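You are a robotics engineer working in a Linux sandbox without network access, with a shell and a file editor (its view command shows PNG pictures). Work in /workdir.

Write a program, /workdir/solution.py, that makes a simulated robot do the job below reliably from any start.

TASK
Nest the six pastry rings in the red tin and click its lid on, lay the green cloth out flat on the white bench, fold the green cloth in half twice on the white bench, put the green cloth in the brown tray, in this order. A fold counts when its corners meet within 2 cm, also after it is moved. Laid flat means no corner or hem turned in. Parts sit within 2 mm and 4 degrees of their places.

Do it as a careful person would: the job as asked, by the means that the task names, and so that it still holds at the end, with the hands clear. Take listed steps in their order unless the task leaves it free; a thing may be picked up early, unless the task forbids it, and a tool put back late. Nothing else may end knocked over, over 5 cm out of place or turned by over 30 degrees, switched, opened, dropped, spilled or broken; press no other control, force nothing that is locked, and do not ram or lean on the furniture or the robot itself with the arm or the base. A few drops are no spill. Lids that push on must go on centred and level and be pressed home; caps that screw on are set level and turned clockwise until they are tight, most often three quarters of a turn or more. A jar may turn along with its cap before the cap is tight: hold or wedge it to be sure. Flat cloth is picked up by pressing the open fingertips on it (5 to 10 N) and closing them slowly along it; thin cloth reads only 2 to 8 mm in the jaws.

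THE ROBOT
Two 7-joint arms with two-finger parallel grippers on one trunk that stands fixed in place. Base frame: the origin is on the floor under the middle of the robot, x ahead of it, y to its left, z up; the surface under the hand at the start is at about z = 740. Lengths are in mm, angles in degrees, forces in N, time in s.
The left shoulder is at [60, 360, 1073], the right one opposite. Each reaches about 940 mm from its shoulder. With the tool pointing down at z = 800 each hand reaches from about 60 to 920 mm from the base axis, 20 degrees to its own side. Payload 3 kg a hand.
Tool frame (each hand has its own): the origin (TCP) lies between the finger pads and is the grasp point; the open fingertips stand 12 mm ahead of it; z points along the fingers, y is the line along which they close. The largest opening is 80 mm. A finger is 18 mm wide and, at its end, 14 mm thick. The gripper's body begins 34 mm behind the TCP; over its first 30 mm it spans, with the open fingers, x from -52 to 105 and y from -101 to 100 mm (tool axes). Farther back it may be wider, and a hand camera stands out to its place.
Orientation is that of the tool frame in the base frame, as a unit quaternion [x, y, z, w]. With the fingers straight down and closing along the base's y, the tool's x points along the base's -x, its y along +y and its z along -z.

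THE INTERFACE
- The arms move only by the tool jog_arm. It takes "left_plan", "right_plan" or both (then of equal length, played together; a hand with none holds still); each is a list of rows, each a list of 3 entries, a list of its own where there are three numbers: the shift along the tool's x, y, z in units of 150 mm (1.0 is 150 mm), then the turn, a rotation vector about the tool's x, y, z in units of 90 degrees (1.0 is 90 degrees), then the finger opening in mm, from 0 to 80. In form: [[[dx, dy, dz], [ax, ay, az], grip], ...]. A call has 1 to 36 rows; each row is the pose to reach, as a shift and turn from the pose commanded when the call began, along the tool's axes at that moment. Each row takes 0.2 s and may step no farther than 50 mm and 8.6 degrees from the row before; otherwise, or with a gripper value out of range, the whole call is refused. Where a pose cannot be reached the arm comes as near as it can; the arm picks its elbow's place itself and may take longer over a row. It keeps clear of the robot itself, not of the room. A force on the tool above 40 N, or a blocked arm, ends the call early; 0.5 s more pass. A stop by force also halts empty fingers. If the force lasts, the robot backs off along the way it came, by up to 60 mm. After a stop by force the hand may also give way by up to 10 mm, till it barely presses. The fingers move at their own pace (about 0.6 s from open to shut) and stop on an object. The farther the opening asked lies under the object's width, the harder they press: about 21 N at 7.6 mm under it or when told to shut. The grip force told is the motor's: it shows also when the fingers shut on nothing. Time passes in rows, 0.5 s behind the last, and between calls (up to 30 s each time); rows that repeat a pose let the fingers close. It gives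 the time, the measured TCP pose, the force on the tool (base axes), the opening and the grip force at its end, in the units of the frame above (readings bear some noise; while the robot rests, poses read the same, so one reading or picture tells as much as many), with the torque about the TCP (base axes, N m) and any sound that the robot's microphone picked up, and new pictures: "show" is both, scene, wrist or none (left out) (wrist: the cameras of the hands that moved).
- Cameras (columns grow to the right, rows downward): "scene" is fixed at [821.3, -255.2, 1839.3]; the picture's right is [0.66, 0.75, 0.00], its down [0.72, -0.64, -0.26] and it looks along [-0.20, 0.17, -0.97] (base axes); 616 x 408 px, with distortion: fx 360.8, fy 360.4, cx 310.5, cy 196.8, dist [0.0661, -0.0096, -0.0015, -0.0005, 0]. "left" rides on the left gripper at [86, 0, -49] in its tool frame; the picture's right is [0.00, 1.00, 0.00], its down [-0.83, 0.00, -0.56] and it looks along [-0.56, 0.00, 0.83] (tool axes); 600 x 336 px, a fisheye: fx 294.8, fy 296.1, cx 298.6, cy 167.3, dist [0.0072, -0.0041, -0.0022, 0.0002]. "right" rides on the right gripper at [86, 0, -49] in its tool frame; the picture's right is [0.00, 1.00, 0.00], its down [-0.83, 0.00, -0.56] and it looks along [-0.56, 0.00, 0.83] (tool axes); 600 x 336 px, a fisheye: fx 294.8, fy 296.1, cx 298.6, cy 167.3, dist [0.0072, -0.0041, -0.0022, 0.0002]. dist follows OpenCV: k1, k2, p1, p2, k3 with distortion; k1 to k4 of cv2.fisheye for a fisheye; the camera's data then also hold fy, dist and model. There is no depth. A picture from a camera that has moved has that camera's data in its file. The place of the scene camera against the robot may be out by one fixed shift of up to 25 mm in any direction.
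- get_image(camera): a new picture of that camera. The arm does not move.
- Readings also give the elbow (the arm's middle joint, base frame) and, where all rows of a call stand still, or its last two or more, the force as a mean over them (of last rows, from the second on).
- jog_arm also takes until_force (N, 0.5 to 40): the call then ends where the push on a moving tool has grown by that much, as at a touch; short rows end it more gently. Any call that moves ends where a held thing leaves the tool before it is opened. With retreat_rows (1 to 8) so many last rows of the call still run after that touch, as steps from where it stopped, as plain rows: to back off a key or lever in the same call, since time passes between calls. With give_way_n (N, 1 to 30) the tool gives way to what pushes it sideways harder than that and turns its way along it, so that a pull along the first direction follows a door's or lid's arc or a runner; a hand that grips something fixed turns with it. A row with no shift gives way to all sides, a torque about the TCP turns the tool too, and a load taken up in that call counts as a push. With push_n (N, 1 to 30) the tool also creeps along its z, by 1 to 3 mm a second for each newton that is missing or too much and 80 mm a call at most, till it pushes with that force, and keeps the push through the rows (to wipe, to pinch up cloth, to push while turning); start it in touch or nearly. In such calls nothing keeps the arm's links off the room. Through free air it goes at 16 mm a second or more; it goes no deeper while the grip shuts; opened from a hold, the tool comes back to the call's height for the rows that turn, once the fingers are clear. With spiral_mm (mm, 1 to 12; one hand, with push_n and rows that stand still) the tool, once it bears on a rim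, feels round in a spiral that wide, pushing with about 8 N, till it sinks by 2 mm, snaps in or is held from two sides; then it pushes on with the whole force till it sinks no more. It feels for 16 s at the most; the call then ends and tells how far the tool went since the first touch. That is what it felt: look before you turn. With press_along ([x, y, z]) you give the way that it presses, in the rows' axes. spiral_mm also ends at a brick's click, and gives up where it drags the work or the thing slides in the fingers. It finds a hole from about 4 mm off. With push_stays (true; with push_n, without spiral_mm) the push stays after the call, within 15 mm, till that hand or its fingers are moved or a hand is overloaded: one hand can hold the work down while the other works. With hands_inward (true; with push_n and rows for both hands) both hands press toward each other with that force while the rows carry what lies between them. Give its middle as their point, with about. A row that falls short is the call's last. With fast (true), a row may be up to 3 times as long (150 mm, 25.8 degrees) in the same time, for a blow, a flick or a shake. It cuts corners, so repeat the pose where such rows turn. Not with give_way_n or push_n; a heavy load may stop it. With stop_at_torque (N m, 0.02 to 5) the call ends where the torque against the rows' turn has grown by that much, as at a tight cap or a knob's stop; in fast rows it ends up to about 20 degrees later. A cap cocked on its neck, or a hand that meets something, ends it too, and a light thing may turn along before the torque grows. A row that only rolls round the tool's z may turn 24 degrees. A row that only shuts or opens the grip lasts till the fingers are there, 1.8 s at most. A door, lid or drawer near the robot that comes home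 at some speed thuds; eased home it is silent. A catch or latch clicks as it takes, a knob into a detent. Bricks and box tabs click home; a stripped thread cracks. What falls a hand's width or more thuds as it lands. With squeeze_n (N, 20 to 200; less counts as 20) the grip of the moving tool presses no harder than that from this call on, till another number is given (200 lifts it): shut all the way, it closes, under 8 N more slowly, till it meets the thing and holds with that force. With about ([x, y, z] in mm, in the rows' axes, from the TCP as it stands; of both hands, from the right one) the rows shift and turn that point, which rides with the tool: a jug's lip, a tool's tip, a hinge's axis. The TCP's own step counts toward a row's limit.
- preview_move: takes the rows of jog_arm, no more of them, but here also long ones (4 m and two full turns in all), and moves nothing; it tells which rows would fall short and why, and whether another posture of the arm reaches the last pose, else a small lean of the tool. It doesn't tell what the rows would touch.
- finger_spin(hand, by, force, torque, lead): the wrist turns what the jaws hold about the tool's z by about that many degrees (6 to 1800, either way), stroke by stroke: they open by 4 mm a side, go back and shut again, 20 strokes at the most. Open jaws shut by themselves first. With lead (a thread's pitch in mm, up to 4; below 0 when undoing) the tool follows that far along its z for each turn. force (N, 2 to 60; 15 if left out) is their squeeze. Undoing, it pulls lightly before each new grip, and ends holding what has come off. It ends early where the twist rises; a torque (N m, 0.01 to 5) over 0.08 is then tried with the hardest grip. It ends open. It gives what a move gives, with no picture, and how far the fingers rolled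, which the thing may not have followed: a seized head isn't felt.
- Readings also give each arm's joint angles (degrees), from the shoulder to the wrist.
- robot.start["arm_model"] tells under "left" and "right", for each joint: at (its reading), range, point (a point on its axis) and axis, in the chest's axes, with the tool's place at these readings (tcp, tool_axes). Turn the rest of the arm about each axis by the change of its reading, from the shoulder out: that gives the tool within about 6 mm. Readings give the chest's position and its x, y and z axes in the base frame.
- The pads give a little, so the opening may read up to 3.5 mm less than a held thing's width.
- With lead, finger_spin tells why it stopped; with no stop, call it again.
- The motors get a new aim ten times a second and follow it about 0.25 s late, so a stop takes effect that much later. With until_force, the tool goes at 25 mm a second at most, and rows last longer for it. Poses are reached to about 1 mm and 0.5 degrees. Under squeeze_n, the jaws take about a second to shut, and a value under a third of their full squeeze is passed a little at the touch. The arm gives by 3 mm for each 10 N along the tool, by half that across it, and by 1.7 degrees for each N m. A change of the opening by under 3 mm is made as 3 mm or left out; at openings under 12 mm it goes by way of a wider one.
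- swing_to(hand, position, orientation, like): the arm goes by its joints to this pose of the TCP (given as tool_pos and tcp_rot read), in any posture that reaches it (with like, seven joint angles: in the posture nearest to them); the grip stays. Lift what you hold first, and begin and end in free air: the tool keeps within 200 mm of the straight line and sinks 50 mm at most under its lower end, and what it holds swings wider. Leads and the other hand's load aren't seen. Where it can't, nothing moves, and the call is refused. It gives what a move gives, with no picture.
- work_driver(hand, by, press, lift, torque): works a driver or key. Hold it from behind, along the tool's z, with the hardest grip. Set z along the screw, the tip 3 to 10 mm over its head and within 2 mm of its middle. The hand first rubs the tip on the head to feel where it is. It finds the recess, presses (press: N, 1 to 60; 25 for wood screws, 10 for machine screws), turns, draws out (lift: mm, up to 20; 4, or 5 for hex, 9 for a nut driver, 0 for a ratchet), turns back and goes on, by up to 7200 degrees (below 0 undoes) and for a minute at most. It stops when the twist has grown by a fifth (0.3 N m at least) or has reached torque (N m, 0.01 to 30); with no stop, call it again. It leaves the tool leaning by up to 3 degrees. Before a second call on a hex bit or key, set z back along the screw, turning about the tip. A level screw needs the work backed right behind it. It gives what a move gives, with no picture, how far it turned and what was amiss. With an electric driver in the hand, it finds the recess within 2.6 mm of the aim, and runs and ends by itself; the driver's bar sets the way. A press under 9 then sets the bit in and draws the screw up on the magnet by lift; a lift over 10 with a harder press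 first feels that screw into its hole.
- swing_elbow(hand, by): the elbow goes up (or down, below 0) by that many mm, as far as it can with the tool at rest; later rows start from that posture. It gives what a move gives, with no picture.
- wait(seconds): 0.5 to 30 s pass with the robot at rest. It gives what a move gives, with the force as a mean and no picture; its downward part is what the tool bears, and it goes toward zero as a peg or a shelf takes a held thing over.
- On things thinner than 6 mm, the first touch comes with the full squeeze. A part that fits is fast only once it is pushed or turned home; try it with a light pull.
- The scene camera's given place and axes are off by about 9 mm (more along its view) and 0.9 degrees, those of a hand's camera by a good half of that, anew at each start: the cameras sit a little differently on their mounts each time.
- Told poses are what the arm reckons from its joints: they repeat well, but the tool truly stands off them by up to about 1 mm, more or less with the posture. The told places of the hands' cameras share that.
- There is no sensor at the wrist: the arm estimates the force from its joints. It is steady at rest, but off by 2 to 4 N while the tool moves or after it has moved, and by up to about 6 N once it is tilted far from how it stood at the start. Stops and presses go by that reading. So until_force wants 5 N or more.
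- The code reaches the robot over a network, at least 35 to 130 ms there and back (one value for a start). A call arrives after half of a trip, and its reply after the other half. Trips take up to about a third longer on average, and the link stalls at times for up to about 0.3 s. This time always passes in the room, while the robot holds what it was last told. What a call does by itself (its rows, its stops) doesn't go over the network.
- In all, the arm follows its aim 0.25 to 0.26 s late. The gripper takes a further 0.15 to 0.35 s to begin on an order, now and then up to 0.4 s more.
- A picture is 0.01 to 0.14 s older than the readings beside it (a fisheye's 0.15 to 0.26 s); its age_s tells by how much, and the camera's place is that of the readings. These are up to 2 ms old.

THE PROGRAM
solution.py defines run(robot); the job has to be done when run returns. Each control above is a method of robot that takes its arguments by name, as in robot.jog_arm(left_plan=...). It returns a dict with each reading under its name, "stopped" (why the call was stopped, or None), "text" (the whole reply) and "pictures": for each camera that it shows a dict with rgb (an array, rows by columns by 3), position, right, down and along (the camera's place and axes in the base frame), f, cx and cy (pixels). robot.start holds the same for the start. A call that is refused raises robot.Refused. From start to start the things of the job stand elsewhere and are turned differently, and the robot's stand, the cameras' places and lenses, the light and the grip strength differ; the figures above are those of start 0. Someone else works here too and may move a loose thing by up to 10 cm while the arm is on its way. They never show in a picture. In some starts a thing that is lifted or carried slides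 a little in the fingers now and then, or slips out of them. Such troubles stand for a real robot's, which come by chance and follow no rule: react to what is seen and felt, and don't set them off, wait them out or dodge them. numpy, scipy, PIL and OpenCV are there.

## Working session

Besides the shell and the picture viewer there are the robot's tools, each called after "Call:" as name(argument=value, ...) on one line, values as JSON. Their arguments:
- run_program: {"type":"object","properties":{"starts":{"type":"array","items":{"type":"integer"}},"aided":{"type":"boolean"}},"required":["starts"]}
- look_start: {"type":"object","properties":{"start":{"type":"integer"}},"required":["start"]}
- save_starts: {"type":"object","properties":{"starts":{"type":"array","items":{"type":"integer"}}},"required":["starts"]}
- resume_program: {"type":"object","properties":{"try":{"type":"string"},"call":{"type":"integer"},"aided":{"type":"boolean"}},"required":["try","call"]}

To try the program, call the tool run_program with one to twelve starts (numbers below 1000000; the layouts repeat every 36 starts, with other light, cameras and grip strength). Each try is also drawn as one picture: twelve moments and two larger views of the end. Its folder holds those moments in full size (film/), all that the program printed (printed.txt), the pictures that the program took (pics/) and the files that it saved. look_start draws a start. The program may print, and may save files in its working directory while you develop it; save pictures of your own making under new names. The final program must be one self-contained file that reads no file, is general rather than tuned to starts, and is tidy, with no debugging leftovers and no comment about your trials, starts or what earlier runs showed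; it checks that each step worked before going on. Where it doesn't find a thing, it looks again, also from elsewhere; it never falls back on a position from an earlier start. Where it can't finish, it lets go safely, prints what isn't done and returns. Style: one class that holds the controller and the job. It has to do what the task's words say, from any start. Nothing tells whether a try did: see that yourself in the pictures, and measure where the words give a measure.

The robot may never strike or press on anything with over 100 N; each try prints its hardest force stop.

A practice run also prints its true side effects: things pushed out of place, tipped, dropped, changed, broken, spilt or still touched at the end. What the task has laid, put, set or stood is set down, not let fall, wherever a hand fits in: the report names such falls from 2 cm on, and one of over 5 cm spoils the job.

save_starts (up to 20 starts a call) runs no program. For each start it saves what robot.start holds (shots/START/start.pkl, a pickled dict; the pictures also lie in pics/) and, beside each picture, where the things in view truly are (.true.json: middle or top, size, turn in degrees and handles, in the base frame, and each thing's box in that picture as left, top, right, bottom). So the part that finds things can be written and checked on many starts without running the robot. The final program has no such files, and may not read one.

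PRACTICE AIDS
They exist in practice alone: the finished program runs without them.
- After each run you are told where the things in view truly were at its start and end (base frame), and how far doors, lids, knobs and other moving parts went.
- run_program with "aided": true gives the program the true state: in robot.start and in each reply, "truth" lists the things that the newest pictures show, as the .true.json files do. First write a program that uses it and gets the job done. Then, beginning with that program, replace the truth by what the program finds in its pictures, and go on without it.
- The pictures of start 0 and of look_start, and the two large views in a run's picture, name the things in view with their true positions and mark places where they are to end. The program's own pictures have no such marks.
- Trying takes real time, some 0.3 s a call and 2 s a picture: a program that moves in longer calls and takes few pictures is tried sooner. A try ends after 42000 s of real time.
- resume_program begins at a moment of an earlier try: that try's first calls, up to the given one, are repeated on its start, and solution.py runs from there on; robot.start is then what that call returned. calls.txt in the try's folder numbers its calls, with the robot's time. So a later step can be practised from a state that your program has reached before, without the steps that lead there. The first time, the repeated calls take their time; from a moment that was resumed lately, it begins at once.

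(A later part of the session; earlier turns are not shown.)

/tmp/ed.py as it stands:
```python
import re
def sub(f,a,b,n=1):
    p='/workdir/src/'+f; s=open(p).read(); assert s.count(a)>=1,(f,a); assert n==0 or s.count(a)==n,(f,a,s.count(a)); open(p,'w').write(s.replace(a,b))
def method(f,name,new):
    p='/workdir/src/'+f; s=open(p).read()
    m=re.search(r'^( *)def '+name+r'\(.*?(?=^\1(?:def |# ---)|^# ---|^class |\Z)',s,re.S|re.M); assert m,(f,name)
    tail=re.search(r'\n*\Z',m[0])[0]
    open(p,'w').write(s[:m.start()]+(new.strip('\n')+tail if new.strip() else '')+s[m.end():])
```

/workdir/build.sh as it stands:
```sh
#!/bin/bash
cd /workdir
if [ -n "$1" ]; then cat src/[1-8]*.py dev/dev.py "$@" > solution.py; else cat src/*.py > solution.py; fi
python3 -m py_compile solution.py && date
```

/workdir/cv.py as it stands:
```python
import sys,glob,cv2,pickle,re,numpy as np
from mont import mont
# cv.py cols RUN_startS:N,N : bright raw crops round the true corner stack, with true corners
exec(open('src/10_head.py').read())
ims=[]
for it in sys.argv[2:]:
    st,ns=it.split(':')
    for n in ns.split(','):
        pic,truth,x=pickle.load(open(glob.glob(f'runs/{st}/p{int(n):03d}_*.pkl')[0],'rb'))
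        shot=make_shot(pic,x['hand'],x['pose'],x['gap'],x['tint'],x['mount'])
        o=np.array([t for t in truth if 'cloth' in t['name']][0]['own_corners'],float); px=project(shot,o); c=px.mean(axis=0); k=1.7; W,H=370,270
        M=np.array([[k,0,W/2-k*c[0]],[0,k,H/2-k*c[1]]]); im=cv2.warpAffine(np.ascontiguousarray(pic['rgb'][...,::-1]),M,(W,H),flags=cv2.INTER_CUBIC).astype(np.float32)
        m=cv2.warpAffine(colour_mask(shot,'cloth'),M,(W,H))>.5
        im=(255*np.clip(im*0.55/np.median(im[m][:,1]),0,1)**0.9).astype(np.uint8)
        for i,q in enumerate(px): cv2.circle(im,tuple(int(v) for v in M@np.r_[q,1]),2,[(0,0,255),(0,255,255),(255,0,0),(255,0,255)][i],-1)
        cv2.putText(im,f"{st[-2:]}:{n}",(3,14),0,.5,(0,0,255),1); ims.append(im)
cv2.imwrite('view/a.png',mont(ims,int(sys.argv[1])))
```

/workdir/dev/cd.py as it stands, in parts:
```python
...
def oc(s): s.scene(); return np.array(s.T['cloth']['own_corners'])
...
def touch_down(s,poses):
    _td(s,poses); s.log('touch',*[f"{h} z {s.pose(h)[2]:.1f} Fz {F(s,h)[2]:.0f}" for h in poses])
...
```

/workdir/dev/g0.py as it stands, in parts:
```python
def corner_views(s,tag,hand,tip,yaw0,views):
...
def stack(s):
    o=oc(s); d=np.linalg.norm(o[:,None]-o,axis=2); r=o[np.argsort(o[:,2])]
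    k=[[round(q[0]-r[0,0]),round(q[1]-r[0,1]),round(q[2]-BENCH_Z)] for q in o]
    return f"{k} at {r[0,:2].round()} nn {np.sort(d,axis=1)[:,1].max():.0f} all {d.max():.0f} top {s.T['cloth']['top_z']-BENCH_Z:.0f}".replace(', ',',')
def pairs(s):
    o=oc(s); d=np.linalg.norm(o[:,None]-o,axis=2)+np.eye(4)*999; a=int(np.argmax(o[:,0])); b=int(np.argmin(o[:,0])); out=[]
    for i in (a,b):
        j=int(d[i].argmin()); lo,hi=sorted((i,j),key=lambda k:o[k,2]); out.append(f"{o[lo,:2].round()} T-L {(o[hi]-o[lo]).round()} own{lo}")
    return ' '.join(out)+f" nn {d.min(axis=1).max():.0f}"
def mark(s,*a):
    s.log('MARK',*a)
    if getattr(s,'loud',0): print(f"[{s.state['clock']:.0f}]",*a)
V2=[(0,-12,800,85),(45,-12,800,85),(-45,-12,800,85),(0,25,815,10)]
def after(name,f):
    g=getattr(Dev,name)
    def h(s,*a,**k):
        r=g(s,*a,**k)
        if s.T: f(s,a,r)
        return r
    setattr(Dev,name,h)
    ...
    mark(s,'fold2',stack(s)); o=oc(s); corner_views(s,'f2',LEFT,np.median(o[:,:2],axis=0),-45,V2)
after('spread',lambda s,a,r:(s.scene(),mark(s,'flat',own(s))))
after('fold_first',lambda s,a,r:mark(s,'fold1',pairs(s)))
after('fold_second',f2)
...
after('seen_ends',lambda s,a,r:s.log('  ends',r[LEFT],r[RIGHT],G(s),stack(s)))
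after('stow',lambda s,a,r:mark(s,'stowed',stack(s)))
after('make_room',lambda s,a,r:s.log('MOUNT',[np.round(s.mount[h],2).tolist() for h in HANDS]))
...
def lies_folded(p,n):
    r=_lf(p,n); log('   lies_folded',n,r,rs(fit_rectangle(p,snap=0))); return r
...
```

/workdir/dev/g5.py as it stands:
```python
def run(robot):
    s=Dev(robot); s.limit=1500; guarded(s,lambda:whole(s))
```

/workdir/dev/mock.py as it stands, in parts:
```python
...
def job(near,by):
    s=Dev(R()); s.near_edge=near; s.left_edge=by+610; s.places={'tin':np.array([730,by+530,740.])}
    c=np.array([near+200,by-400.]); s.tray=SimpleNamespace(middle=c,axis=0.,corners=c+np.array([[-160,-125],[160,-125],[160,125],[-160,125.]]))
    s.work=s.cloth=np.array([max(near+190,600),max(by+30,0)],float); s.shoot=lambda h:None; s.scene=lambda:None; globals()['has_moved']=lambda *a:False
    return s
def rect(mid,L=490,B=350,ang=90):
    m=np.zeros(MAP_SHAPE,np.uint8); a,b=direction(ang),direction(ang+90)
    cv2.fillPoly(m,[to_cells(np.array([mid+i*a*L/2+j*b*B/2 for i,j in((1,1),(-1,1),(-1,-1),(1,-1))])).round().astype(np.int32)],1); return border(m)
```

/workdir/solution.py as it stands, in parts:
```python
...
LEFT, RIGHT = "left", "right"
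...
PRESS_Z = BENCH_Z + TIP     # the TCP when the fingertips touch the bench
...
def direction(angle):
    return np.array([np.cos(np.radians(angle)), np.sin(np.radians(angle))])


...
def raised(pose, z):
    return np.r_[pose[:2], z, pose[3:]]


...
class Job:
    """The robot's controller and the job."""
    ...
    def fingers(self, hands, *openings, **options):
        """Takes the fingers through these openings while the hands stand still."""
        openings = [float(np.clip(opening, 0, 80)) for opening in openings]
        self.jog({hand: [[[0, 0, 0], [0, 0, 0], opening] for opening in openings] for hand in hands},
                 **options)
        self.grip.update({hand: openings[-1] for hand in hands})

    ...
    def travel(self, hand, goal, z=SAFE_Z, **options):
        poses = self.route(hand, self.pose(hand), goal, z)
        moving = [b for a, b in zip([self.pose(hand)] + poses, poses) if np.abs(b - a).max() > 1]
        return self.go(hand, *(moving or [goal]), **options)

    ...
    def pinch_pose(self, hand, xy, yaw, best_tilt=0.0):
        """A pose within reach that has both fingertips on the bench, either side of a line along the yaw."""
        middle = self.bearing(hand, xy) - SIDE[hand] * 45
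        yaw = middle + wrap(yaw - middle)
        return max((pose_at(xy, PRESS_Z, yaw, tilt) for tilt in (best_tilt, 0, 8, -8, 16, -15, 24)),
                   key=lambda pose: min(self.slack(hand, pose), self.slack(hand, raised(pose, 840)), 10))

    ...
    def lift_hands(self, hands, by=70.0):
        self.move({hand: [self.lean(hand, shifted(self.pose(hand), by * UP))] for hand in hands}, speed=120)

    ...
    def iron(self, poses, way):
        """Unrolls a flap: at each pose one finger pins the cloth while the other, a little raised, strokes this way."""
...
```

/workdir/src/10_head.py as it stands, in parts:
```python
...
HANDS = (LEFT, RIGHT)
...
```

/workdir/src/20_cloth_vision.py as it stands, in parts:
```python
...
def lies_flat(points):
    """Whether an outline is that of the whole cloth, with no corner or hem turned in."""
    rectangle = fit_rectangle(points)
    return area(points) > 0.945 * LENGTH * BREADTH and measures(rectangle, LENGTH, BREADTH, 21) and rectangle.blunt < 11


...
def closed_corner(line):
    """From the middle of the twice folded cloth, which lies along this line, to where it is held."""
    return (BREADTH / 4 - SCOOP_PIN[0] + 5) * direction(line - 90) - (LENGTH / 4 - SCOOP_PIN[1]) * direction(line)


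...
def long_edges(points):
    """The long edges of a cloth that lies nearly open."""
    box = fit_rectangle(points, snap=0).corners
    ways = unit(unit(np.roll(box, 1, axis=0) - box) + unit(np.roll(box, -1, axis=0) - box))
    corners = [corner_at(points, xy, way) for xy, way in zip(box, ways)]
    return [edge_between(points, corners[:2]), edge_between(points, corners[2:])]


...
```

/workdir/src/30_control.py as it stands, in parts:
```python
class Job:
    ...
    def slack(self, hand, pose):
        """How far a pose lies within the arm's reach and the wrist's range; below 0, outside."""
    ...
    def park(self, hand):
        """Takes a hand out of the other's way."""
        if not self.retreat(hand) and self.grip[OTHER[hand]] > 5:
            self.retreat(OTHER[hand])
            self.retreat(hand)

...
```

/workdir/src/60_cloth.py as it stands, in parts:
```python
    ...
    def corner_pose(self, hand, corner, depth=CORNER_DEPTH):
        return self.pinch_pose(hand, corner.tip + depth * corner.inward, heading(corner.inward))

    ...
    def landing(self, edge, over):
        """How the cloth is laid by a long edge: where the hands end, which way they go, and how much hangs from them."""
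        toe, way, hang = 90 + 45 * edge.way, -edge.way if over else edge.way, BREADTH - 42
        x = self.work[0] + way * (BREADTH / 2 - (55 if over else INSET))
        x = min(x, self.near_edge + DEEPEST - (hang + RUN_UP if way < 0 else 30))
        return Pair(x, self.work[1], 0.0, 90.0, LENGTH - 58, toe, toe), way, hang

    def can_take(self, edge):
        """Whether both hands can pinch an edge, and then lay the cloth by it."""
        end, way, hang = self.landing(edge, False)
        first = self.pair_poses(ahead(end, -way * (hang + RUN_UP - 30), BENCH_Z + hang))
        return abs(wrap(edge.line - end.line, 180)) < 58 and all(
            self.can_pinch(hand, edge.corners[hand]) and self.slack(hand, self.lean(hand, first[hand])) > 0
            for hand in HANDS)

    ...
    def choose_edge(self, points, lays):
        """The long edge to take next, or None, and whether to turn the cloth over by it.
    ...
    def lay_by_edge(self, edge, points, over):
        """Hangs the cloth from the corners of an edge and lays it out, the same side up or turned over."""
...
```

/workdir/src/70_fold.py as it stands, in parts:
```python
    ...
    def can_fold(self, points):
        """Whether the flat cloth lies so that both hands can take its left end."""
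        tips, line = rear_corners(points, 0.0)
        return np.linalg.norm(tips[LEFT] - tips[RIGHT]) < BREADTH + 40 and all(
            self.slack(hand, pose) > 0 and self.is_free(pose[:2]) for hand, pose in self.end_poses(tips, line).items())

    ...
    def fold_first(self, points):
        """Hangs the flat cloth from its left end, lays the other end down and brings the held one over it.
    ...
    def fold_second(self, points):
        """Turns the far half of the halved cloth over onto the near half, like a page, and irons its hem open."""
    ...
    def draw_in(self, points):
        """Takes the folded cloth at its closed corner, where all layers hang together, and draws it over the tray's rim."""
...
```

```bash
cd /workdir; cp /tmp/ed.py dev/ed.py
python3 - <<'E'
s=open('/workdir/dev/g0.py').read()
s=s.replace("V2=[(0,-12,800,85),(45,-12,800,85),(-45,-12,800,85),(0,25,815,10)]","V2=[(0,-12,800,85),(0,25,815,10)]")
a=s.index('def f2('); b=s.index("after('spread'")
s=s[:a]+'''def pat(s,hand,xy,yaw,f=10):
    s.grip[hand]=0.; p=s.pinch_pose(hand,xy,yaw); s.travel(hand,raised(p,PRESS_Z+40),z=PRESS_Z+40); s.touch_down({hand:p})
    s.fingers([hand],*[0]*6,push_n=f); s.lift_hands([hand],50); s.grip[hand]=40.
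def f1(s,a,r):
    mark(s,'fold1',pairs(s)); o=oc(s); n=o[np.argsort(o[:,0])[:2]]; t=n[np.argmax(n[:,2])]
    if t[2]>749: pat(s,RIGHT,t[:2]+16*direction(-45),-45); mark(s,'fold1 pat',pairs(s))
_hp=Job.hem_poses
def hem_poses(s,tips,line,*a): s.hp=(tips,line); return _hp(s,tips,line,*a)
Job.hem_poses=hem_poses
def f2(s,a,r):
    mark(s,'fold2',stack(s)); base,line=s.hp
    s.iron(s.hem_poses(base,line,60,26),direction(line+90)); mark(s,'fold2 iron3',stack(s))
    o=oc(s); t=o[np.argmax(o[:,2])]
    if t[2]>750: pat(s,LEFT,t[:2]+16*direction(line-135),line-135); mark(s,'fold2 pat',stack(s))
    o=oc(s); corner_views(s,'f2',LEFT,np.median(o[:,:2],axis=0),-45,V2)
def f3(s,a,r):
    mark(s,'stowed',stack(s)); o=oc(s); corner_views(s,'tray',LEFT,np.median(o[:,:2],axis=0),-45,[(0,25,830,10)])
'''+s[b:]
s=s.replace("after('fold_first',lambda s,a,r:mark(s,'fold1',pairs(s)))","after('fold_first',f1)").replace("after('stow',lambda s,a,r:mark(s,'stowed',stack(s)))","after('stow',f3)")
open('/workdir/dev/g0.py','w').write(s)
E
sed -i 's/s.limit=1500/s.limit=1300/' dev/g5.py; ./build.sh dev/cd.py dev/g0.py dev/g5.py; python3 -m pyflakes solution.py 2>/dev/null | head; cat /tmp/m1.py | head -30
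```

```text
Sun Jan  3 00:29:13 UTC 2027
exec(open('/workdir/dev/mock.py').read())
corner_near=lambda shot,xy,way,reach,z=0: SimpleNamespace(tip=np.array(xy,float))
def rep(s,name,f):
    t=s.state['clock']; s.robot.bad=[]
    try: f()
    except Failed as e: name+=' FAILED '+str(e)
    print('  ',name,f"{s.state['clock']-t:.0f}s",len(s.robot.bad),min(s.robot.bad) if s.robot.bad else '')
    for h in HANDS: s.grip[h]=80.; s.park(h)
for near,by in ((220,-110),(270,40),(370,-10),(470,-10)):
    print(near,by); s=job(near,by); pts=rect(s.work)
    for e in open_edges(pts):
        for over in ((False,) if e.short else (False,True)):
            if s.can_take(e): rep(s,f"edge {e.middle.round()} line {e.line:.0f} way {e.way} over {over}",lambda:s.lay_by_edge(e,pts,over))
            else: print('   cannot',e.middle.round(),[round(s.slack(h,s.corner_pose(h,e.corners[h]))) for h in HANDS])
    for a,b in ((1,1),(1,-1),(-1,1),(-1,-1)):
        c=SimpleNamespace(tip=s.work+[175*a,245*b],way=unit([a,b]),size=30); s.cloth=s.work; rep(s,f'iron {a} {b}',lambda:s.open_corner(c))
    print('   can_fold',s.can_fold(pts),lies_flat(pts)); rep(s,'fold1',lambda:s.fold_first(pts))
    x=max(near+168,590)+18; p=rect(np.array([x,80]),352,232,0); rep(s,f'fold2 {lies_folded(p,1)}',lambda:s.fold_second(p))
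    p=rect(np.array([x-176+85,80]),232,170,90); s.tray=SimpleNamespace(middle=np.array([x-6+147,65]),axis=90.); rep(s,f'stow {lies_folded(p,2)}',lambda:s.stow(p))
```

```bash
cd /workdir; cat dev/mock.py | cut -c1-200; cat > /tmp/m3.py <<'E'
exec(open('/workdir/dev/mock.py').read())
corner_near=lambda shot,xy,way,reach,z=0: SimpleNamespace(tip=np.array(xy,float))
def rep(s,name,f):
    t=s.state['clock']; s.robot.bad=[]
    try: r=f()
    except Failed as e: name+=' FAILED '+str(e); r=None
    print('  ',name,f"{s.state['clock']-t:.0f}s",len(s.robot.bad),min(s.robot.bad) if s.robot.bad else '')
    for h in HANDS: s.grip[h]=80.; s.park(h)
    return r
for near,by in ((220,-110),(270,40),(370,-10),(470,-10)):
    print(near,by); s=job(near,by); pts=rect(s.work)
    for e in long_edges(pts):
        for over in (False,True):
            if s.can_take(e): r=rep(s,f"edge line {e.line:.0f} way {e.way} over {over} {np.array(s.landing(e,over)[0][:2])}",lambda:s.lay_by_edge(e,pts,over)); print('      next',s.choose_edge(pts,[r])[0].way)
            else: print('   cannot',[round(s.slack(h,s.corner_pose(h,e.corners[h]))) for h in HANDS])
    print('   can_fold',s.can_fold(pts),lies_flat(pts)); rep(s,'fold1',lambda:s.fold_first(pts))
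    x=max(near+170,590)+5; y=80-1.2*max(near-420,0); p=rect(np.array([x,y]),352,232,0); rep(s,f'fold2 {lies_folded(p,1)}',lambda:s.fold_second(p))
    p=rect(np.array([x-176+85,y]),232,170,90); rep(s,f'draw {lies_folded(p,2)}',lambda:(setattr(s.tray,'middle',p.mean(axis=0)+3.4*closed_corner(90)),setattr(s.tray,'axis',90.),s.draw_in(p)))
E
./build.sh dev/cd.py; cd /tmp; python3 /tmp/m3.py; cd /workdir;  ./build.sh dev/cd.py dev/g0.py dev/g5.py
```

```text
# crude dry run of the cloth motions: perfect arm, no pictures
import sys,types,numpy as np,pickle
src=open('/workdir/solution.py').read(); import os; os.chdir('/tmp'); exec(src)
class R:
    class Refused(Exception): pass
    def __init__(s): s.start=pickle.load(open('/workdir/shots/10/start.pkl','rb')); s.st=dict(s.start); s.short=0; s.bad=[]
    def jog_arm(s,fast=False,**k):
        st=dict(s.st); n=0
        for h in HANDS:
            rows=k.get(h+'_plan')
            if not rows: continue
            n=len(rows); assert 1<=n<=36,n
            a=np.array([[0]*6]+[[*r[0],*r[1]] for r in rows],float); d=np.diff(a,axis=0); m=3 if fast else 1
            assert np.linalg.norm(d[:,:3],axis=1).max()*150<=50*m+.01,('long row',np.linalg.norm(d[:,:3],axis=1).max()*150)
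            rr=Rotation.from_rotvec(a[:,3:]*90,degrees=True); assert np.degrees((rr[:-1].inv()*rr[1:]).magnitude()).max()<=8.6*m,('turn',np.degrees((rr[:-1].inv()*rr[1:]).magnitude()))
            A=Rotation.from_quat(st[h+'_tcp_rot']); p0=np.array(st[h+'_tool_pos']); y0=Dev.me.pose(h)[3]
            for i in range(1,n+1):
                p=p0+A.apply(a[i,:3]*150); B=A*rr[i]; e=Rotation.from_matrix(B.as_matrix()@DOWN).as_euler('ZYX',degrees=True); y0+=wrap(e[0]-y0)
                sl=Dev.me.slack(h,np.r_[p,y0,e[1:]])
                if sl<-2: s.short=min(s.short,sl); s.bad.append((round(sl),h,p.round().tolist(),round(y0),e[1:].round().tolist()))
            st[h+'_tool_pos']=p.tolist(); st[h+'_tcp_rot']=B.as_quat().tolist(); st[h+'_finger_gap']=max(rows[-1][2],2.4)
            q=list(st[h+'_joint angles']); q[6]=SIDE[h]*(y0-Dev.me.bearing(h,p)); st[h+'_joint angles']=q
        st['clock']+=n*.2+.6; st['stopped']=None; st['text']=''; s.st=st; return st
def job(near,by):
    s=Dev(R()); s.near_edge=near; s.left_edge=by+610; s.places={'tin':np.array([730,by+530,740.])}
    c=np.array([near+200,by-400.]); s.tray=SimpleNamespace(middle=c,axis=0.,corners=c+np.array([[-160,-125],[160,-125],[160,125],[-160,125.]]))
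    s.work=s.cloth=np.array([max(near+190,600),max(by+30,0)],float); s.shoot=lambda h:None; s.scene=lambda:None; globals()['has_moved']=lambda *a:False
    return s
def rect(mid,L=490,B=350,ang=90):
    m=np.zeros(MAP_SHAPE,np.uint8); a,b=direction(ang),direction(ang+90)
    cv2.fillPoly(m,[to_cells(np.array([mid+i*a*L/2+j*b*B/2 for i,j in((1,1),(-1,1),(-1,-1),(1,-1))])).round().astype(np.int32)],1); return border(m)
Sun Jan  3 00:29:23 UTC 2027
220 -110
   edge line 90 way -1.0 over False [372.   0.] 43s 0 
      next 1.0
   edge line 90 way -1.0 over True [720.   0.] 40s 0 
      next -1.0
   edge line 90 way 1.0 over False [745.   0.] 47s 0 
      next -1.0
   edge line 90 way 1.0 over True [372.   0.] 44s 0 
      next 1.0
   can_fold True True
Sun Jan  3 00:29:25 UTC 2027Traceback (most recent call last):
  File "/tmp/m3.py", line 16, in <module>
    print('   can_fold',s.can_fold(pts),lies_flat(pts)); rep(s,'fold1',lambda:s.fold_first(pts))
                                                         ~~~^^^^^^^^^^^^^^^^^^^^^^^^^^^^^^^^^^^^
  File "/tmp/m3.py", line 5, in rep
    try: r=f()
           ~^^
  File "/tmp/m3.py", line 16, in <lambda>
    print('   can_fold',s.can_fold(pts),lies_flat(pts)); rep(s,'fold1',lambda:s.fold_first(pts))
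                                                                              ~~~~~~~~~~~~^^^^^
  File "<string>", line 2092, in g
  File "<string>", line 1873, in fold_first
  File "<string>", line 1854, in take_end
  File "<string>", line 1851, in seen
AttributeError: 'NoneType' object has no attribute 'hand'
```

```bash
cd /workdir; sed -i 's/s.shoot=lambda h:None/s.shoot=lambda h:SimpleNamespace(hand=h)/' dev/mock.py; ./build.sh dev/cd.py; cd /tmp; python3 /tmp/m3.py | grep -v next; cd /workdir;  ./build.sh dev/cd.py dev/g0.py dev/g5.py
```

```text
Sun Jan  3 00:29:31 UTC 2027
220 -110
   edge line 90 way -1.0 over False [372.   0.] 43s 0 
   edge line 90 way -1.0 over True [720.   0.] 40s 0 
   edge line 90 way 1.0 over False [745.   0.] 47s 0 
   edge line 90 way 1.0 over True [372.   0.] 44s 0 
   can_fold True True
   fold1 41s 0 
   fold2 True 52s 0 
   draw True 21s 0 
270 40
   edge line 90 way -1.0 over False [422.  70.] 43s 0 
   edge line 90 way -1.0 over True [720.  70.] 40s 0 
   edge line 90 way 1.0 over False [751.  70.] 47s 0 
   edge line 90 way 1.0 over True [422.  70.] 44s 0 
   can_fold True True
   fold1 42s 0 
   fold2 True 52s 0 
   draw True 21s 0 
370 -10
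   edge line 90 way -1.0 over False [449.  20.] 43s 0 
   edge line 90 way -1.0 over True [720.  20.] 40s 0 
   edge line 90 way 1.0 over False [751.  20.] 47s 0 
   edge line 90 way 1.0 over True [480.  20.] 45s 0 
   can_fold True True
   fold1 41s 0 
   fold2 True 52s 0 
   draw True 21s 0 
470 -10
   edge line 90 way -1.0 over False [509.  20.] 43s 0 
   edge line 90 way -1.0 over True [780.  20.] 40s 0 
   edge line 90 way 1.0 over False [811.  20.] 47s 0 
   edge line 90 way 1.0 over True [540.  20.] 46s 0 
   can_fold True True
   fold1 41s 0 
   fold2 True 52s 0 
   draw True 21s 0 
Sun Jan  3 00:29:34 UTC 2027
```

Call:
run_program(starts=[36,3,43,44,45,49,65,68,38,52,55,57], aided=true)

```text
start 36: the program ran to its end; ended at 1406 s after 661 calls; force stops 2, the hardest at 40 N; side effects: none; picture: runs/103_start36/film.png
truly, at the start (base frame, mm): red tin middle [758.0, 290.0, 750.0], turned 90.0 degrees; purple pastry ring middle [674.0, 141.0, 755.0], turned -95.0 degrees; green pastry ring middle [565.0, 266.0, 755.0], turned -78.0 degrees; yellow pastry ring middle [674.0, 215.0, 755.0], turned -176.0 degrees; orange pastry ring middle [638.0, 368.0, 755.0], turned 144.0 degrees; pink pastry ring middle [596.0, 96.0, 755.0], turned -117.0 degrees; teal pastry ring middle [813.0, 147.0, 755.0], turned 23.0 degrees; red tin lid middle [882.0, 378.0, 764.0], turned 97.0 degrees; green cloth middle [783.0, -54.0, 759.0], its own corners [[732.0, 77.0, 741.0], [824.0, 4.0, 741.0], [826.0, -106.0, 766.0], [685.0, -155.0, 741.0]], 25% lying open; white bench top [810.0, -10.0, 740.0], turned -90.0 degrees; shift tray top [670.0, -410.0, 744.0], turned -90.0 degrees
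truly, at the end (base frame, mm): red tin middle [731.0, 515.0, 750.0], turned 90.0 degrees; red tin lid middle [731.0, 515.0, 774.0], turned -121.0 degrees; green cloth middle [568.0, 53.0, 745.0], its own corners [[500.0, -236.0, 751.0], [664.0, -73.0, 754.0], [505.0, 366.0, 741.0], [759.0, 140.0, 741.0]], 52% lying open; white bench top [810.0, -10.0, 740.0], turned -90.0 degrees; shift tray top [670.0, -410.0, 744.0], turned -90.0 degrees; brown tray middle [670.0, -410.0, 755.0], turned -90.0 degrees
RuntimeError: dev time limit

start 3: the program ran to its end; ended at 796 s after 430 calls; force stops 1, the hardest at 40 N; side effects: none; picture: runs/103_start3/film.png
truly, at the start (base frame, mm): red tin middle [410.0, 461.0, 750.0], turned -104.0 degrees; purple pastry ring middle [531.0, 240.0, 755.0], turned -14.0 degrees; green pastry ring middle [449.0, 291.0, 755.0], turned -79.0 degrees; yellow pastry ring middle [682.0, 118.0, 755.0], turned 57.0 degrees; orange pastry ring middle [556.0, 416.0, 755.0], turned -167.0 degrees; pink pastry ring middle [541.0, 111.0, 755.0], turned -13.0 degrees; teal pastry ring middle [413.0, 180.0, 755.0], turned -114.0 degrees; red tin lid middle [680.0, 442.0, 764.0], turned -102.0 degrees; green cloth middle [624.0, -99.0, 760.0], its own corners [[585.0, 38.0, 741.0], [671.0, -35.0, 741.0], [664.0, -166.0, 780.0], [544.0, -212.0, 741.0]], 30% lying open; white bench top [660.0, -60.0, 740.0], turned -90.0 degrees; shift tray top [520.0, -460.0, 744.0], turned -90.0 degrees
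truly, at the end (base frame, mm): red tin middle [411.0, 461.0, 750.0], turned -104.0 degrees; red tin lid middle [411.0, 461.0, 774.0], turned -93.0 degrees; green cloth middle [537.0, -458.0, 747.0], its own corners [[661.0, -379.0, 749.0], [657.0, -372.0, 755.0], [660.0, -393.0, 757.0], [660.0, -377.0, 745.0]], 26% lying open; white bench top [660.0, -60.0, 740.0], turned -90.0 degrees; shift tray top [524.0, -461.0, 744.0], turned -89.0 degrees; brown tray middle [524.0, -461.0, 755.0], turned -89.0 degrees
end [[1,-2,9],[-3,5,15],[0,-16,17],[0,0,5]] at [ 660. -377.] nn 16 all 21 top 22

start 43: the program ran to its end; ended at 1366 s after 648 calls; force stops 0; side effects: none; picture: runs/103_start43/film.png
truly, at the start (base frame, mm): red tin middle [467.0, 439.0, 750.0], turned -100.0 degrees; purple pastry ring middle [671.0, 264.0, 755.0], turned -150.0 degrees; green pastry ring middle [576.0, 283.0, 755.0], turned -144.0 degrees; yellow pastry ring middle [625.0, 416.0, 755.0], turned 69.0 degrees; orange pastry ring middle [705.0, 96.0, 755.0], turned -164.0 degrees; pink pastry ring middle [576.0, 138.0, 755.0], turned -168.0 degrees; teal pastry ring middle [650.0, 33.0, 755.0], turned -154.0 degrees; red tin lid middle [809.0, 29.0, 764.0], turned 109.0 degrees; green cloth middle [728.0, -131.0, 760.0], its own corners [[640.0, -26.0, 741.0], [753.0, -59.0, 741.0], [776.0, -117.0, 766.0], [741.0, -220.0, 761.0]], 23% lying open; white bench top [760.0, -110.0, 740.0], turned -90.0 degrees; shift tray top [620.0, -510.0, 744.0], turned -90.0 degrees; brown tray middle [620.0, -510.0, 755.0], turned -90.0 degrees
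truly, at the end (base frame, mm): red tin middle [730.0, 417.0, 750.0], turned -100.0 degrees; red tin lid middle [730.0, 417.0, 774.0], turned -66.0 degrees; green cloth middle [500.0, 57.0, 745.0], its own corners [[475.0, -203.0, 748.0], [647.0, -49.0, 753.0], [469.0, 322.0, 742.0], [635.0, 122.0, 745.0]], 51% lying open; white bench top [760.0, -110.0, 740.0], turned -90.0 degrees; shift tray top [620.0, -510.0, 744.0], turned -90.0 degrees; brown tray middle [620.0, -510.0, 755.0], turned -90.0 degrees
RuntimeError: dev time limit

start 44: the program ran to its end; ended at 1137 s after 571 calls; force stops 2, the hardest at 65 N; side effects: none; picture: runs/103_start44/film.png
truly, at the start (base frame, mm): red tin middle [446.0, 350.0, 750.0], turned -89.0 degrees; purple pastry ring middle [483.0, 218.0, 755.0], turned -175.0 degrees; green pastry ring middle [335.0, 204.0, 755.0], turned -122.0 degrees; yellow pastry ring middle [364.0, 282.0, 755.0], turned -171.0 degrees; orange pastry ring middle [395.0, 98.0, 755.0], turned 82.0 degrees; pink pastry ring middle [564.0, -20.0, 755.0], turned 43.0 degrees; teal pastry ring middle [269.0, -36.0, 755.0], turned 161.0 degrees; red tin lid middle [586.0, 234.0, 764.0], turned -155.0 degrees; green cloth middle [456.0, -120.0, 761.0], its own corners [[361.0, -23.0, 741.0], [478.0, -52.0, 741.0], [509.0, -163.0, 788.0], [399.0, -263.0, 747.0]], 26% lying open; white bench top [560.0, -110.0, 740.0], turned -90.0 degrees; shift tray top [420.0, -510.0, 744.0], turned -90.0 degrees; brown tray middle [420.0, -510.0, 755.0], turned -90.0 degrees
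truly, at the end (base frame, mm): red tin middle [447.0, 351.0, 750.0], turned -89.0 degrees; red tin lid middle [447.0, 351.0, 774.0], turned -142.0 degrees; green cloth middle [430.0, -511.0, 749.0], its own corners [[559.0, -442.0, 755.0], [555.0, -438.0, 755.0], [561.0, -437.0, 747.0], [546.0, -439.0, 762.0]], 25% lying open; white bench top [560.0, -110.0, 740.0], turned -90.0 degrees; shift tray top [422.0, -509.0, 744.0], turned -90.0 degrees; brown tray middle [422.0, -509.0, 755.0], turned -90.0 degrees
end [[-2,-5,15],[-6,-1,15],[0,0,7],[-15,-2,22]] at [ 561. -437.] nn 11 all 21 top 24

start 45: the program ran to its end; ended at 1359 s after 637 calls; force stops 0; side effects: none; picture: runs/103_start45/film.png
truly, at the start (base frame, mm): red tin middle [922.0, 373.0, 750.0], turned 149.0 degrees; purple pastry ring middle [511.0, 472.0, 755.0], turned 4.0 degrees; green pastry ring middle [828.0, 218.0, 755.0], turned 160.0 degrees; yellow pastry ring middle [466.0, 135.0, 755.0], turned -158.0 degrees; orange pastry ring middle [748.0, 121.0, 755.0], turned 99.0 degrees; pink pastry ring middle [642.0, 156.0, 755.0], turned 58.0 degrees; teal pastry ring middle [693.0, 474.0, 755.0], turned -18.0 degrees; red tin lid middle [646.0, 303.0, 764.0], turned 32.0 degrees; green cloth middle [699.0, -52.0, 760.0], its own corners [[619.0, 57.0, 741.0], [721.0, 20.0, 741.0], [744.0, -80.0, 764.0], [663.0, -74.0, 767.0]], 22% lying open; white bench top [760.0, -10.0, 740.0], turned -90.0 degrees; shift tray top [620.0, -410.0, 744.0], turned -90.0 degrees; brown tray middle [620.0, -410.0, 755.0], turned -90.0 degrees
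truly, at the end (base frame, mm): red tin middle [731.0, 516.0, 750.0], turned -103.0 degrees; teal pastry ring middle [688.0, 542.0, 751.0], turned -16.0 degrees; red tin lid middle [731.0, 516.0, 774.0], turned 41.0 degrees; green cloth middle [512.0, 53.0, 744.0], its own corners [[456.0, 355.0, 751.0], [663.0, 168.0, 755.0], [460.0, -258.0, 744.0], [663.0, -29.0, 751.0]], 55% lying open; white bench top [760.0, -10.0, 740.0], turned -90.0 degrees; shift tray top [620.0, -410.0, 744.0], turned -90.0 degrees; brown tray middle [620.0, -410.0, 755.0], turned -90.0 degrees
RuntimeError: dev time limit

start 49: the program ran to its end; ended at 1402 s after 701 calls; force stops 0; side effects: none; picture: runs/103_start49/film.png
truly, at the start (base frame, mm): red tin middle [552.0, 267.0, 750.0], turned -86.0 degrees; purple pastry ring middle [359.0, 139.0, 755.0], turned 85.0 degrees; green pastry ring middle [378.0, 453.0, 755.0], turned -133.0 degrees; yellow pastry ring middle [385.0, 217.0, 755.0], turned -120.0 degrees; orange pastry ring middle [421.0, 323.0, 755.0], turned -135.0 degrees; pink pastry ring middle [271.0, 297.0, 755.0], turned -45.0 degrees; teal pastry ring middle [390.0, 37.0, 755.0], turned -25.0 degrees; red tin lid middle [582.0, 120.0, 764.0], turned -158.0 degrees; green cloth middle [523.0, -53.0, 763.0], its own corners [[457.0, 52.0, 741.0], [571.0, 1.0, 741.0], [593.0, -65.0, 772.0], [444.0, -88.0, 796.0]], 20% lying open; white bench top [610.0, -60.0, 740.0], turned -90.0 degrees; shift tray top [470.0, -460.0, 744.0], turned -90.0 degrees; brown tray middle [470.0, -460.0, 755.0], turned -90.0 degrees
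truly, at the end (base frame, mm): red tin middle [731.0, 467.0, 750.0], turned -86.0 degrees; red tin lid middle [731.0, 467.0, 774.0], turned -144.0 degrees; green cloth middle [465.0, 54.0, 744.0], its own corners [[379.0, 179.0, 742.0], [539.0, 81.0, 762.0], [400.0, 188.0, 748.0], [396.0, 128.0, 742.0]], 26% lying open; white bench top [610.0, -60.0, 740.0], turned -90.0 degrees; shift tray top [470.0, -460.0, 744.0], turned -90.0 degrees; brown tray middle [470.0, -460.0, 755.0], turned -90.0 degrees
RuntimeError: dev time limit

start 65: the program ran to its end; ended at 1311 s after 626 calls; force stops 0; side effects: none; picture: runs/103_start65/film.png
truly, at the start (base frame, mm): red tin middle [688.0, 227.0, 750.0], turned 86.0 degrees; purple pastry ring middle [662.0, 561.0, 755.0], turned -71.0 degrees; green pastry ring middle [334.0, 392.0, 755.0], turned 96.0 degrees; yellow pastry ring middle [457.0, 358.0, 755.0], turned 174.0 degrees; orange pastry ring middle [329.0, 123.0, 755.0], turned 46.0 degrees; pink pastry ring middle [360.0, 457.0, 755.0], turned 30.0 degrees; teal pastry ring middle [408.0, 249.0, 755.0], turned -74.0 degrees; red tin lid middle [698.0, 420.0, 764.0], turned 34.0 degrees; green cloth middle [489.0, 3.0, 763.0], its own corners [[417.0, 110.0, 741.0], [538.0, 64.0, 741.0], [563.0, 5.0, 765.0], [398.0, -8.0, 800.0]], 20% lying open; white bench top [610.0, 40.0, 740.0], turned -90.0 degrees; shift tray top [470.0, -360.0, 744.0], turned -90.0 degrees; brown tray middle [470.0, -360.0, 755.0], turned -90.0 degrees
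truly, at the end (base frame, mm): red tin middle [731.0, 567.0, 750.0], turned 86.0 degrees; red tin lid middle [731.0, 567.0, 774.0], turned 16.0 degrees; green cloth middle [586.0, 59.0, 746.0], its own corners [[745.0, 210.0, 742.0], [413.0, 127.0, 741.0], [421.0, 117.0, 745.0], [743.0, 177.0, 768.0]], 48% lying open; white bench top [610.0, 40.0, 740.0], turned -90.0 degrees; shift tray top [470.0, -360.0, 744.0], turned -90.0 degrees
RuntimeError: dev time limit

start 68: the program ran to its end; ended at 923 s after 493 calls; force stops 0; side effects: none; picture: runs/103_start68/film.png
truly, at the start (base frame, mm): red tin middle [625.0, 221.0, 750.0], turned -68.0 degrees; purple pastry ring middle [596.0, 68.0, 755.0], turned 8.0 degrees; green pastry ring middle [457.0, 199.0, 755.0], turned -23.0 degrees; yellow pastry ring middle [425.0, 345.0, 755.0], turned 176.0 degrees; orange pastry ring middle [516.0, 24.0, 755.0], turned -160.0 degrees; pink pastry ring middle [562.0, 342.0, 755.0], turned -117.0 degrees; teal pastry ring middle [820.0, 82.0, 755.0], turned 106.0 degrees; red tin lid middle [831.0, 212.0, 764.0], turned 76.0 degrees; green cloth middle [663.0, -116.0, 758.0], its own corners [[558.0, -31.0, 741.0], [666.0, -45.0, 741.0], [713.0, -120.0, 763.0], [613.0, -232.0, 741.0]], 26% lying open; white bench top [710.0, -110.0, 740.0], turned -90.0 degrees; shift tray top [570.0, -510.0, 744.0], turned -90.0 degrees; brown tray middle [570.0, -510.0, 755.0], turned -90.0 degrees
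truly, at the end (base frame, mm): red tin middle [624.0, 220.0, 750.0], turned -68.0 degrees; red tin lid middle [624.0, 220.0, 774.0], turned 74.0 degrees; green cloth middle [578.0, -513.0, 748.0], its own corners [[707.0, -445.0, 747.0], [701.0, -428.0, 748.0], [693.0, -431.0, 756.0], [709.0, -445.0, 745.0]], 26% lying open; white bench top [710.0, -110.0, 740.0], turned -90.0 degrees; shift tray top [570.0, -512.0, 744.0], turned -91.0 degrees; brown tray middle [570.0, -512.0, 755.0], turned -91.0 degrees
end [[-2,0,7],[-8,17,8],[-16,14,16],[0,0,5]] at [ 709. -445.] nn 12 all 24 top 25

start 38: the program ran to its end; ended at 860 s after 492 calls; force stops 0; side effects: none; picture: runs/103_start38/film.png
truly, at the start (base frame, mm): red tin middle [715.0, 245.0, 750.0], turned 105.0 degrees; purple pastry ring middle [713.0, 379.0, 755.0], turned -5.0 degrees; green pastry ring middle [658.0, 91.0, 755.0], turned -176.0 degrees; yellow pastry ring middle [704.0, 484.0, 755.0], turned 20.0 degrees; orange pastry ring middle [573.0, 330.0, 755.0], turned -91.0 degrees; pink pastry ring middle [531.0, 128.0, 755.0], turned -32.0 degrees; teal pastry ring middle [776.0, 333.0, 755.0], turned -62.0 degrees; red tin lid middle [821.0, 197.0, 764.0], turned 88.0 degrees; green cloth middle [741.0, -102.0, 760.0], its own corners [[642.0, -7.0, 741.0], [759.0, -34.0, 741.0], [800.0, -105.0, 771.0], [659.0, -190.0, 747.0]], 25% lying open; white bench top [810.0, -60.0, 740.0], turned -90.0 degrees; shift tray top [670.0, -460.0, 744.0], turned -90.0 degrees; brown tray middle [670.0, -460.0, 755.0], turned -90.0 degrees
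truly, at the end (base frame, mm): red tin middle [717.0, 248.0, 750.0], turned 105.0 degrees; red tin lid middle [717.0, 248.0, 774.0], turned 94.0 degrees; green cloth middle [685.0, -459.0, 747.0], its own corners [[807.0, -384.0, 759.0], [809.0, -376.0, 748.0], [807.0, -376.0, 750.0], [807.0, -376.0, 751.0]], 26% lying open; white bench top [810.0, -60.0, 740.0], turned -90.0 degrees; shift tray top [672.0, -460.0, 744.0], turned -89.0 degrees; brown tray middle [672.0, -460.0, 755.0], turned -89.0 degrees
end [[-2,-8,19],[0,0,8],[-2,0,10],[-2,0,11]] at [ 809. -376.] nn 11 all 14 top 19

start 52: the program ran to its end; ended at 845 s after 465 calls; force stops 0; side effects: none; picture: runs/103_start52/film.png
truly, at the start (base frame, mm): red tin middle [742.0, 151.0, 750.0], turned -125.0 degrees; purple pastry ring middle [528.0, 286.0, 755.0], turned -70.0 degrees; green pastry ring middle [567.0, 385.0, 755.0], turned 40.0 degrees; yellow pastry ring middle [493.0, 147.0, 755.0], turned 56.0 degrees; orange pastry ring middle [410.0, 326.0, 755.0], turned -148.0 degrees; pink pastry ring middle [406.0, 226.0, 755.0], turned 126.0 degrees; teal pastry ring middle [416.0, 145.0, 755.0], turned -7.0 degrees; red tin lid middle [692.0, 22.0, 764.0], turned -70.0 degrees; green cloth middle [535.0, -116.0, 762.0], its own corners [[510.0, 15.0, 741.0], [591.0, -66.0, 741.0], [603.0, -134.0, 761.0], [438.0, -177.0, 741.0]], 22% lying open; white bench top [660.0, -110.0, 740.0], turned -90.0 degrees; shift tray top [520.0, -510.0, 744.0], turned -90.0 degrees; brown tray middle [520.0, -510.0, 755.0], turned -90.0 degrees
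truly, at the end (base frame, mm): red tin middle [744.0, 152.0, 750.0], turned -125.0 degrees; red tin lid middle [744.0, 152.0, 774.0], turned -60.0 degrees; green cloth middle [531.0, -502.0, 748.0], its own corners [[644.0, -421.0, 752.0], [661.0, -423.0, 750.0], [657.0, -429.0, 749.0], [643.0, -414.0, 745.0]], 26% lying open; white bench top [660.0, -110.0, 740.0], turned -90.0 degrees; shift tray top [521.0, -509.0, 744.0], turned -89.0 degrees; brown tray middle [521.0, -509.0, 755.0], turned -89.0 degrees
end [[1,-7,12],[18,-9,10],[14,-15,9],[0,0,5]] at [ 643. -414.] nn 10 all 21 top 26

start 55: the program ran to its end; ended at 36 s after 23 calls; force stops 0; side effects: none; picture: runs/103_start55/film.png
truly, at the start (base frame, mm): red tin middle [635.0, 121.0, 750.0], turned -3.0 degrees; purple pastry ring middle [477.0, 257.0, 755.0], turned -156.0 degrees; green pastry ring middle [480.0, 408.0, 755.0], turned 57.0 degrees; yellow pastry ring middle [826.0, 194.0, 755.0], turned 147.0 degrees; orange pastry ring middle [686.0, 433.0, 755.0], turned -130.0 degrees; pink pastry ring middle [693.0, 328.0, 755.0], turned 147.0 degrees; teal pastry ring middle [557.0, 186.0, 755.0], turned 33.0 degrees; red tin lid middle [613.0, 294.0, 764.0], turned -9.0 degrees; green cloth middle [563.0, -111.0, 760.0], its own corners [[504.0, 6.0, 741.0], [612.0, -52.0, 741.0], [669.0, -84.0, 741.0], [541.0, -208.0, 741.0]], 22% lying open; white bench top [710.0, -60.0, 740.0], turned -90.0 degrees; shift tray top [570.0, -460.0, 744.0], turned -90.0 degrees; brown tray middle [570.0, -460.0, 755.0], turned -90.0 degrees
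truly, at the end (base frame, mm): red tin middle [635.0, 121.0, 750.0], turned -3.0 degrees; purple pastry ring middle [477.0, 257.0, 755.0], turned -156.0 degrees; green pastry ring middle [480.0, 408.0, 755.0], turned 57.0 degrees; yellow pastry ring middle [826.0, 194.0, 755.0], turned 147.0 degrees; orange pastry ring middle [686.0, 433.0, 755.0], turned -130.0 degrees; pink pastry ring middle [693.0, 328.0, 755.0], turned 147.0 degrees; teal pastry ring middle [557.0, 186.0, 755.0], turned 33.0 degrees; red tin lid middle [613.0, 294.0, 764.0], turned -9.0 degrees; green cloth middle [563.0, -111.0, 760.0], its own corners [[504.0, 6.0, 741.0], [612.0, -52.0, 741.0], [669.0, -84.0, 741.0], [541.0, -208.0, 741.0]], 22% lying open; white bench top [710.0, -60.0, 740.0], turned -90.0 degrees; shift tray top [570.0, -460.0, 744.0], turned -90.0 degrees; brown tray middle [570.0, -460.0, 755.0], turned -90.0 degrees
Not done: nesting the rings and closing the tin, because the purple ring is not found.
Not done: folding the cloth and putting it in the tray.
end [[0,0,1],[108,-58,1],[165,-90,1],[37,-214,1]] at [504.   6.] nn 171 all 217 top 71

start 57: the program ran to its end; ended at 1355 s after 637 calls; force stops 1, the hardest at 42 N; side effects: none; picture: runs/103_start57/film.png
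truly, at the start (base frame, mm): red tin middle [842.0, 90.0, 750.0], turned 51.0 degrees; purple pastry ring middle [725.0, 106.0, 755.0], turned 154.0 degrees; green pastry ring middle [540.0, 229.0, 755.0], turned -112.0 degrees; yellow pastry ring middle [695.0, 237.0, 755.0], turned -121.0 degrees; orange pastry ring middle [674.0, 317.0, 755.0], turned -17.0 degrees; pink pastry ring middle [509.0, 431.0, 755.0], turned 89.0 degrees; teal pastry ring middle [697.0, 38.0, 755.0], turned 180.0 degrees; red tin lid middle [666.0, 442.0, 764.0], turned -80.0 degrees; green cloth middle [649.0, -112.0, 762.0], its own corners [[615.0, 12.0, 744.0], [708.0, -68.0, 741.0], [680.0, -162.0, 772.0], [604.0, -194.0, 776.0]], 21% lying open; white bench top [760.0, -110.0, 740.0], turned -90.0 degrees; shift tray top [620.0, -510.0, 744.0], turned -90.0 degrees
truly, at the end (base frame, mm): red tin middle [729.0, 417.0, 750.0], turned 52.0 degrees; red tin lid middle [729.0, 417.0, 774.0], turned 89.0 degrees; green cloth middle [513.0, 39.0, 745.0], its own corners [[693.0, -31.0, 744.0], [488.0, -194.0, 760.0], [668.0, 87.0, 779.0], [466.0, 306.0, 747.0]], 47% lying open; white bench top [760.0, -110.0, 740.0], turned -90.0 degrees; shift tray top [620.0, -510.0, 744.0], turned -90.0 degrees; brown tray middle [620.0, -510.0, 755.0], turned -90.0 degrees
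RuntimeError: dev time limit
```

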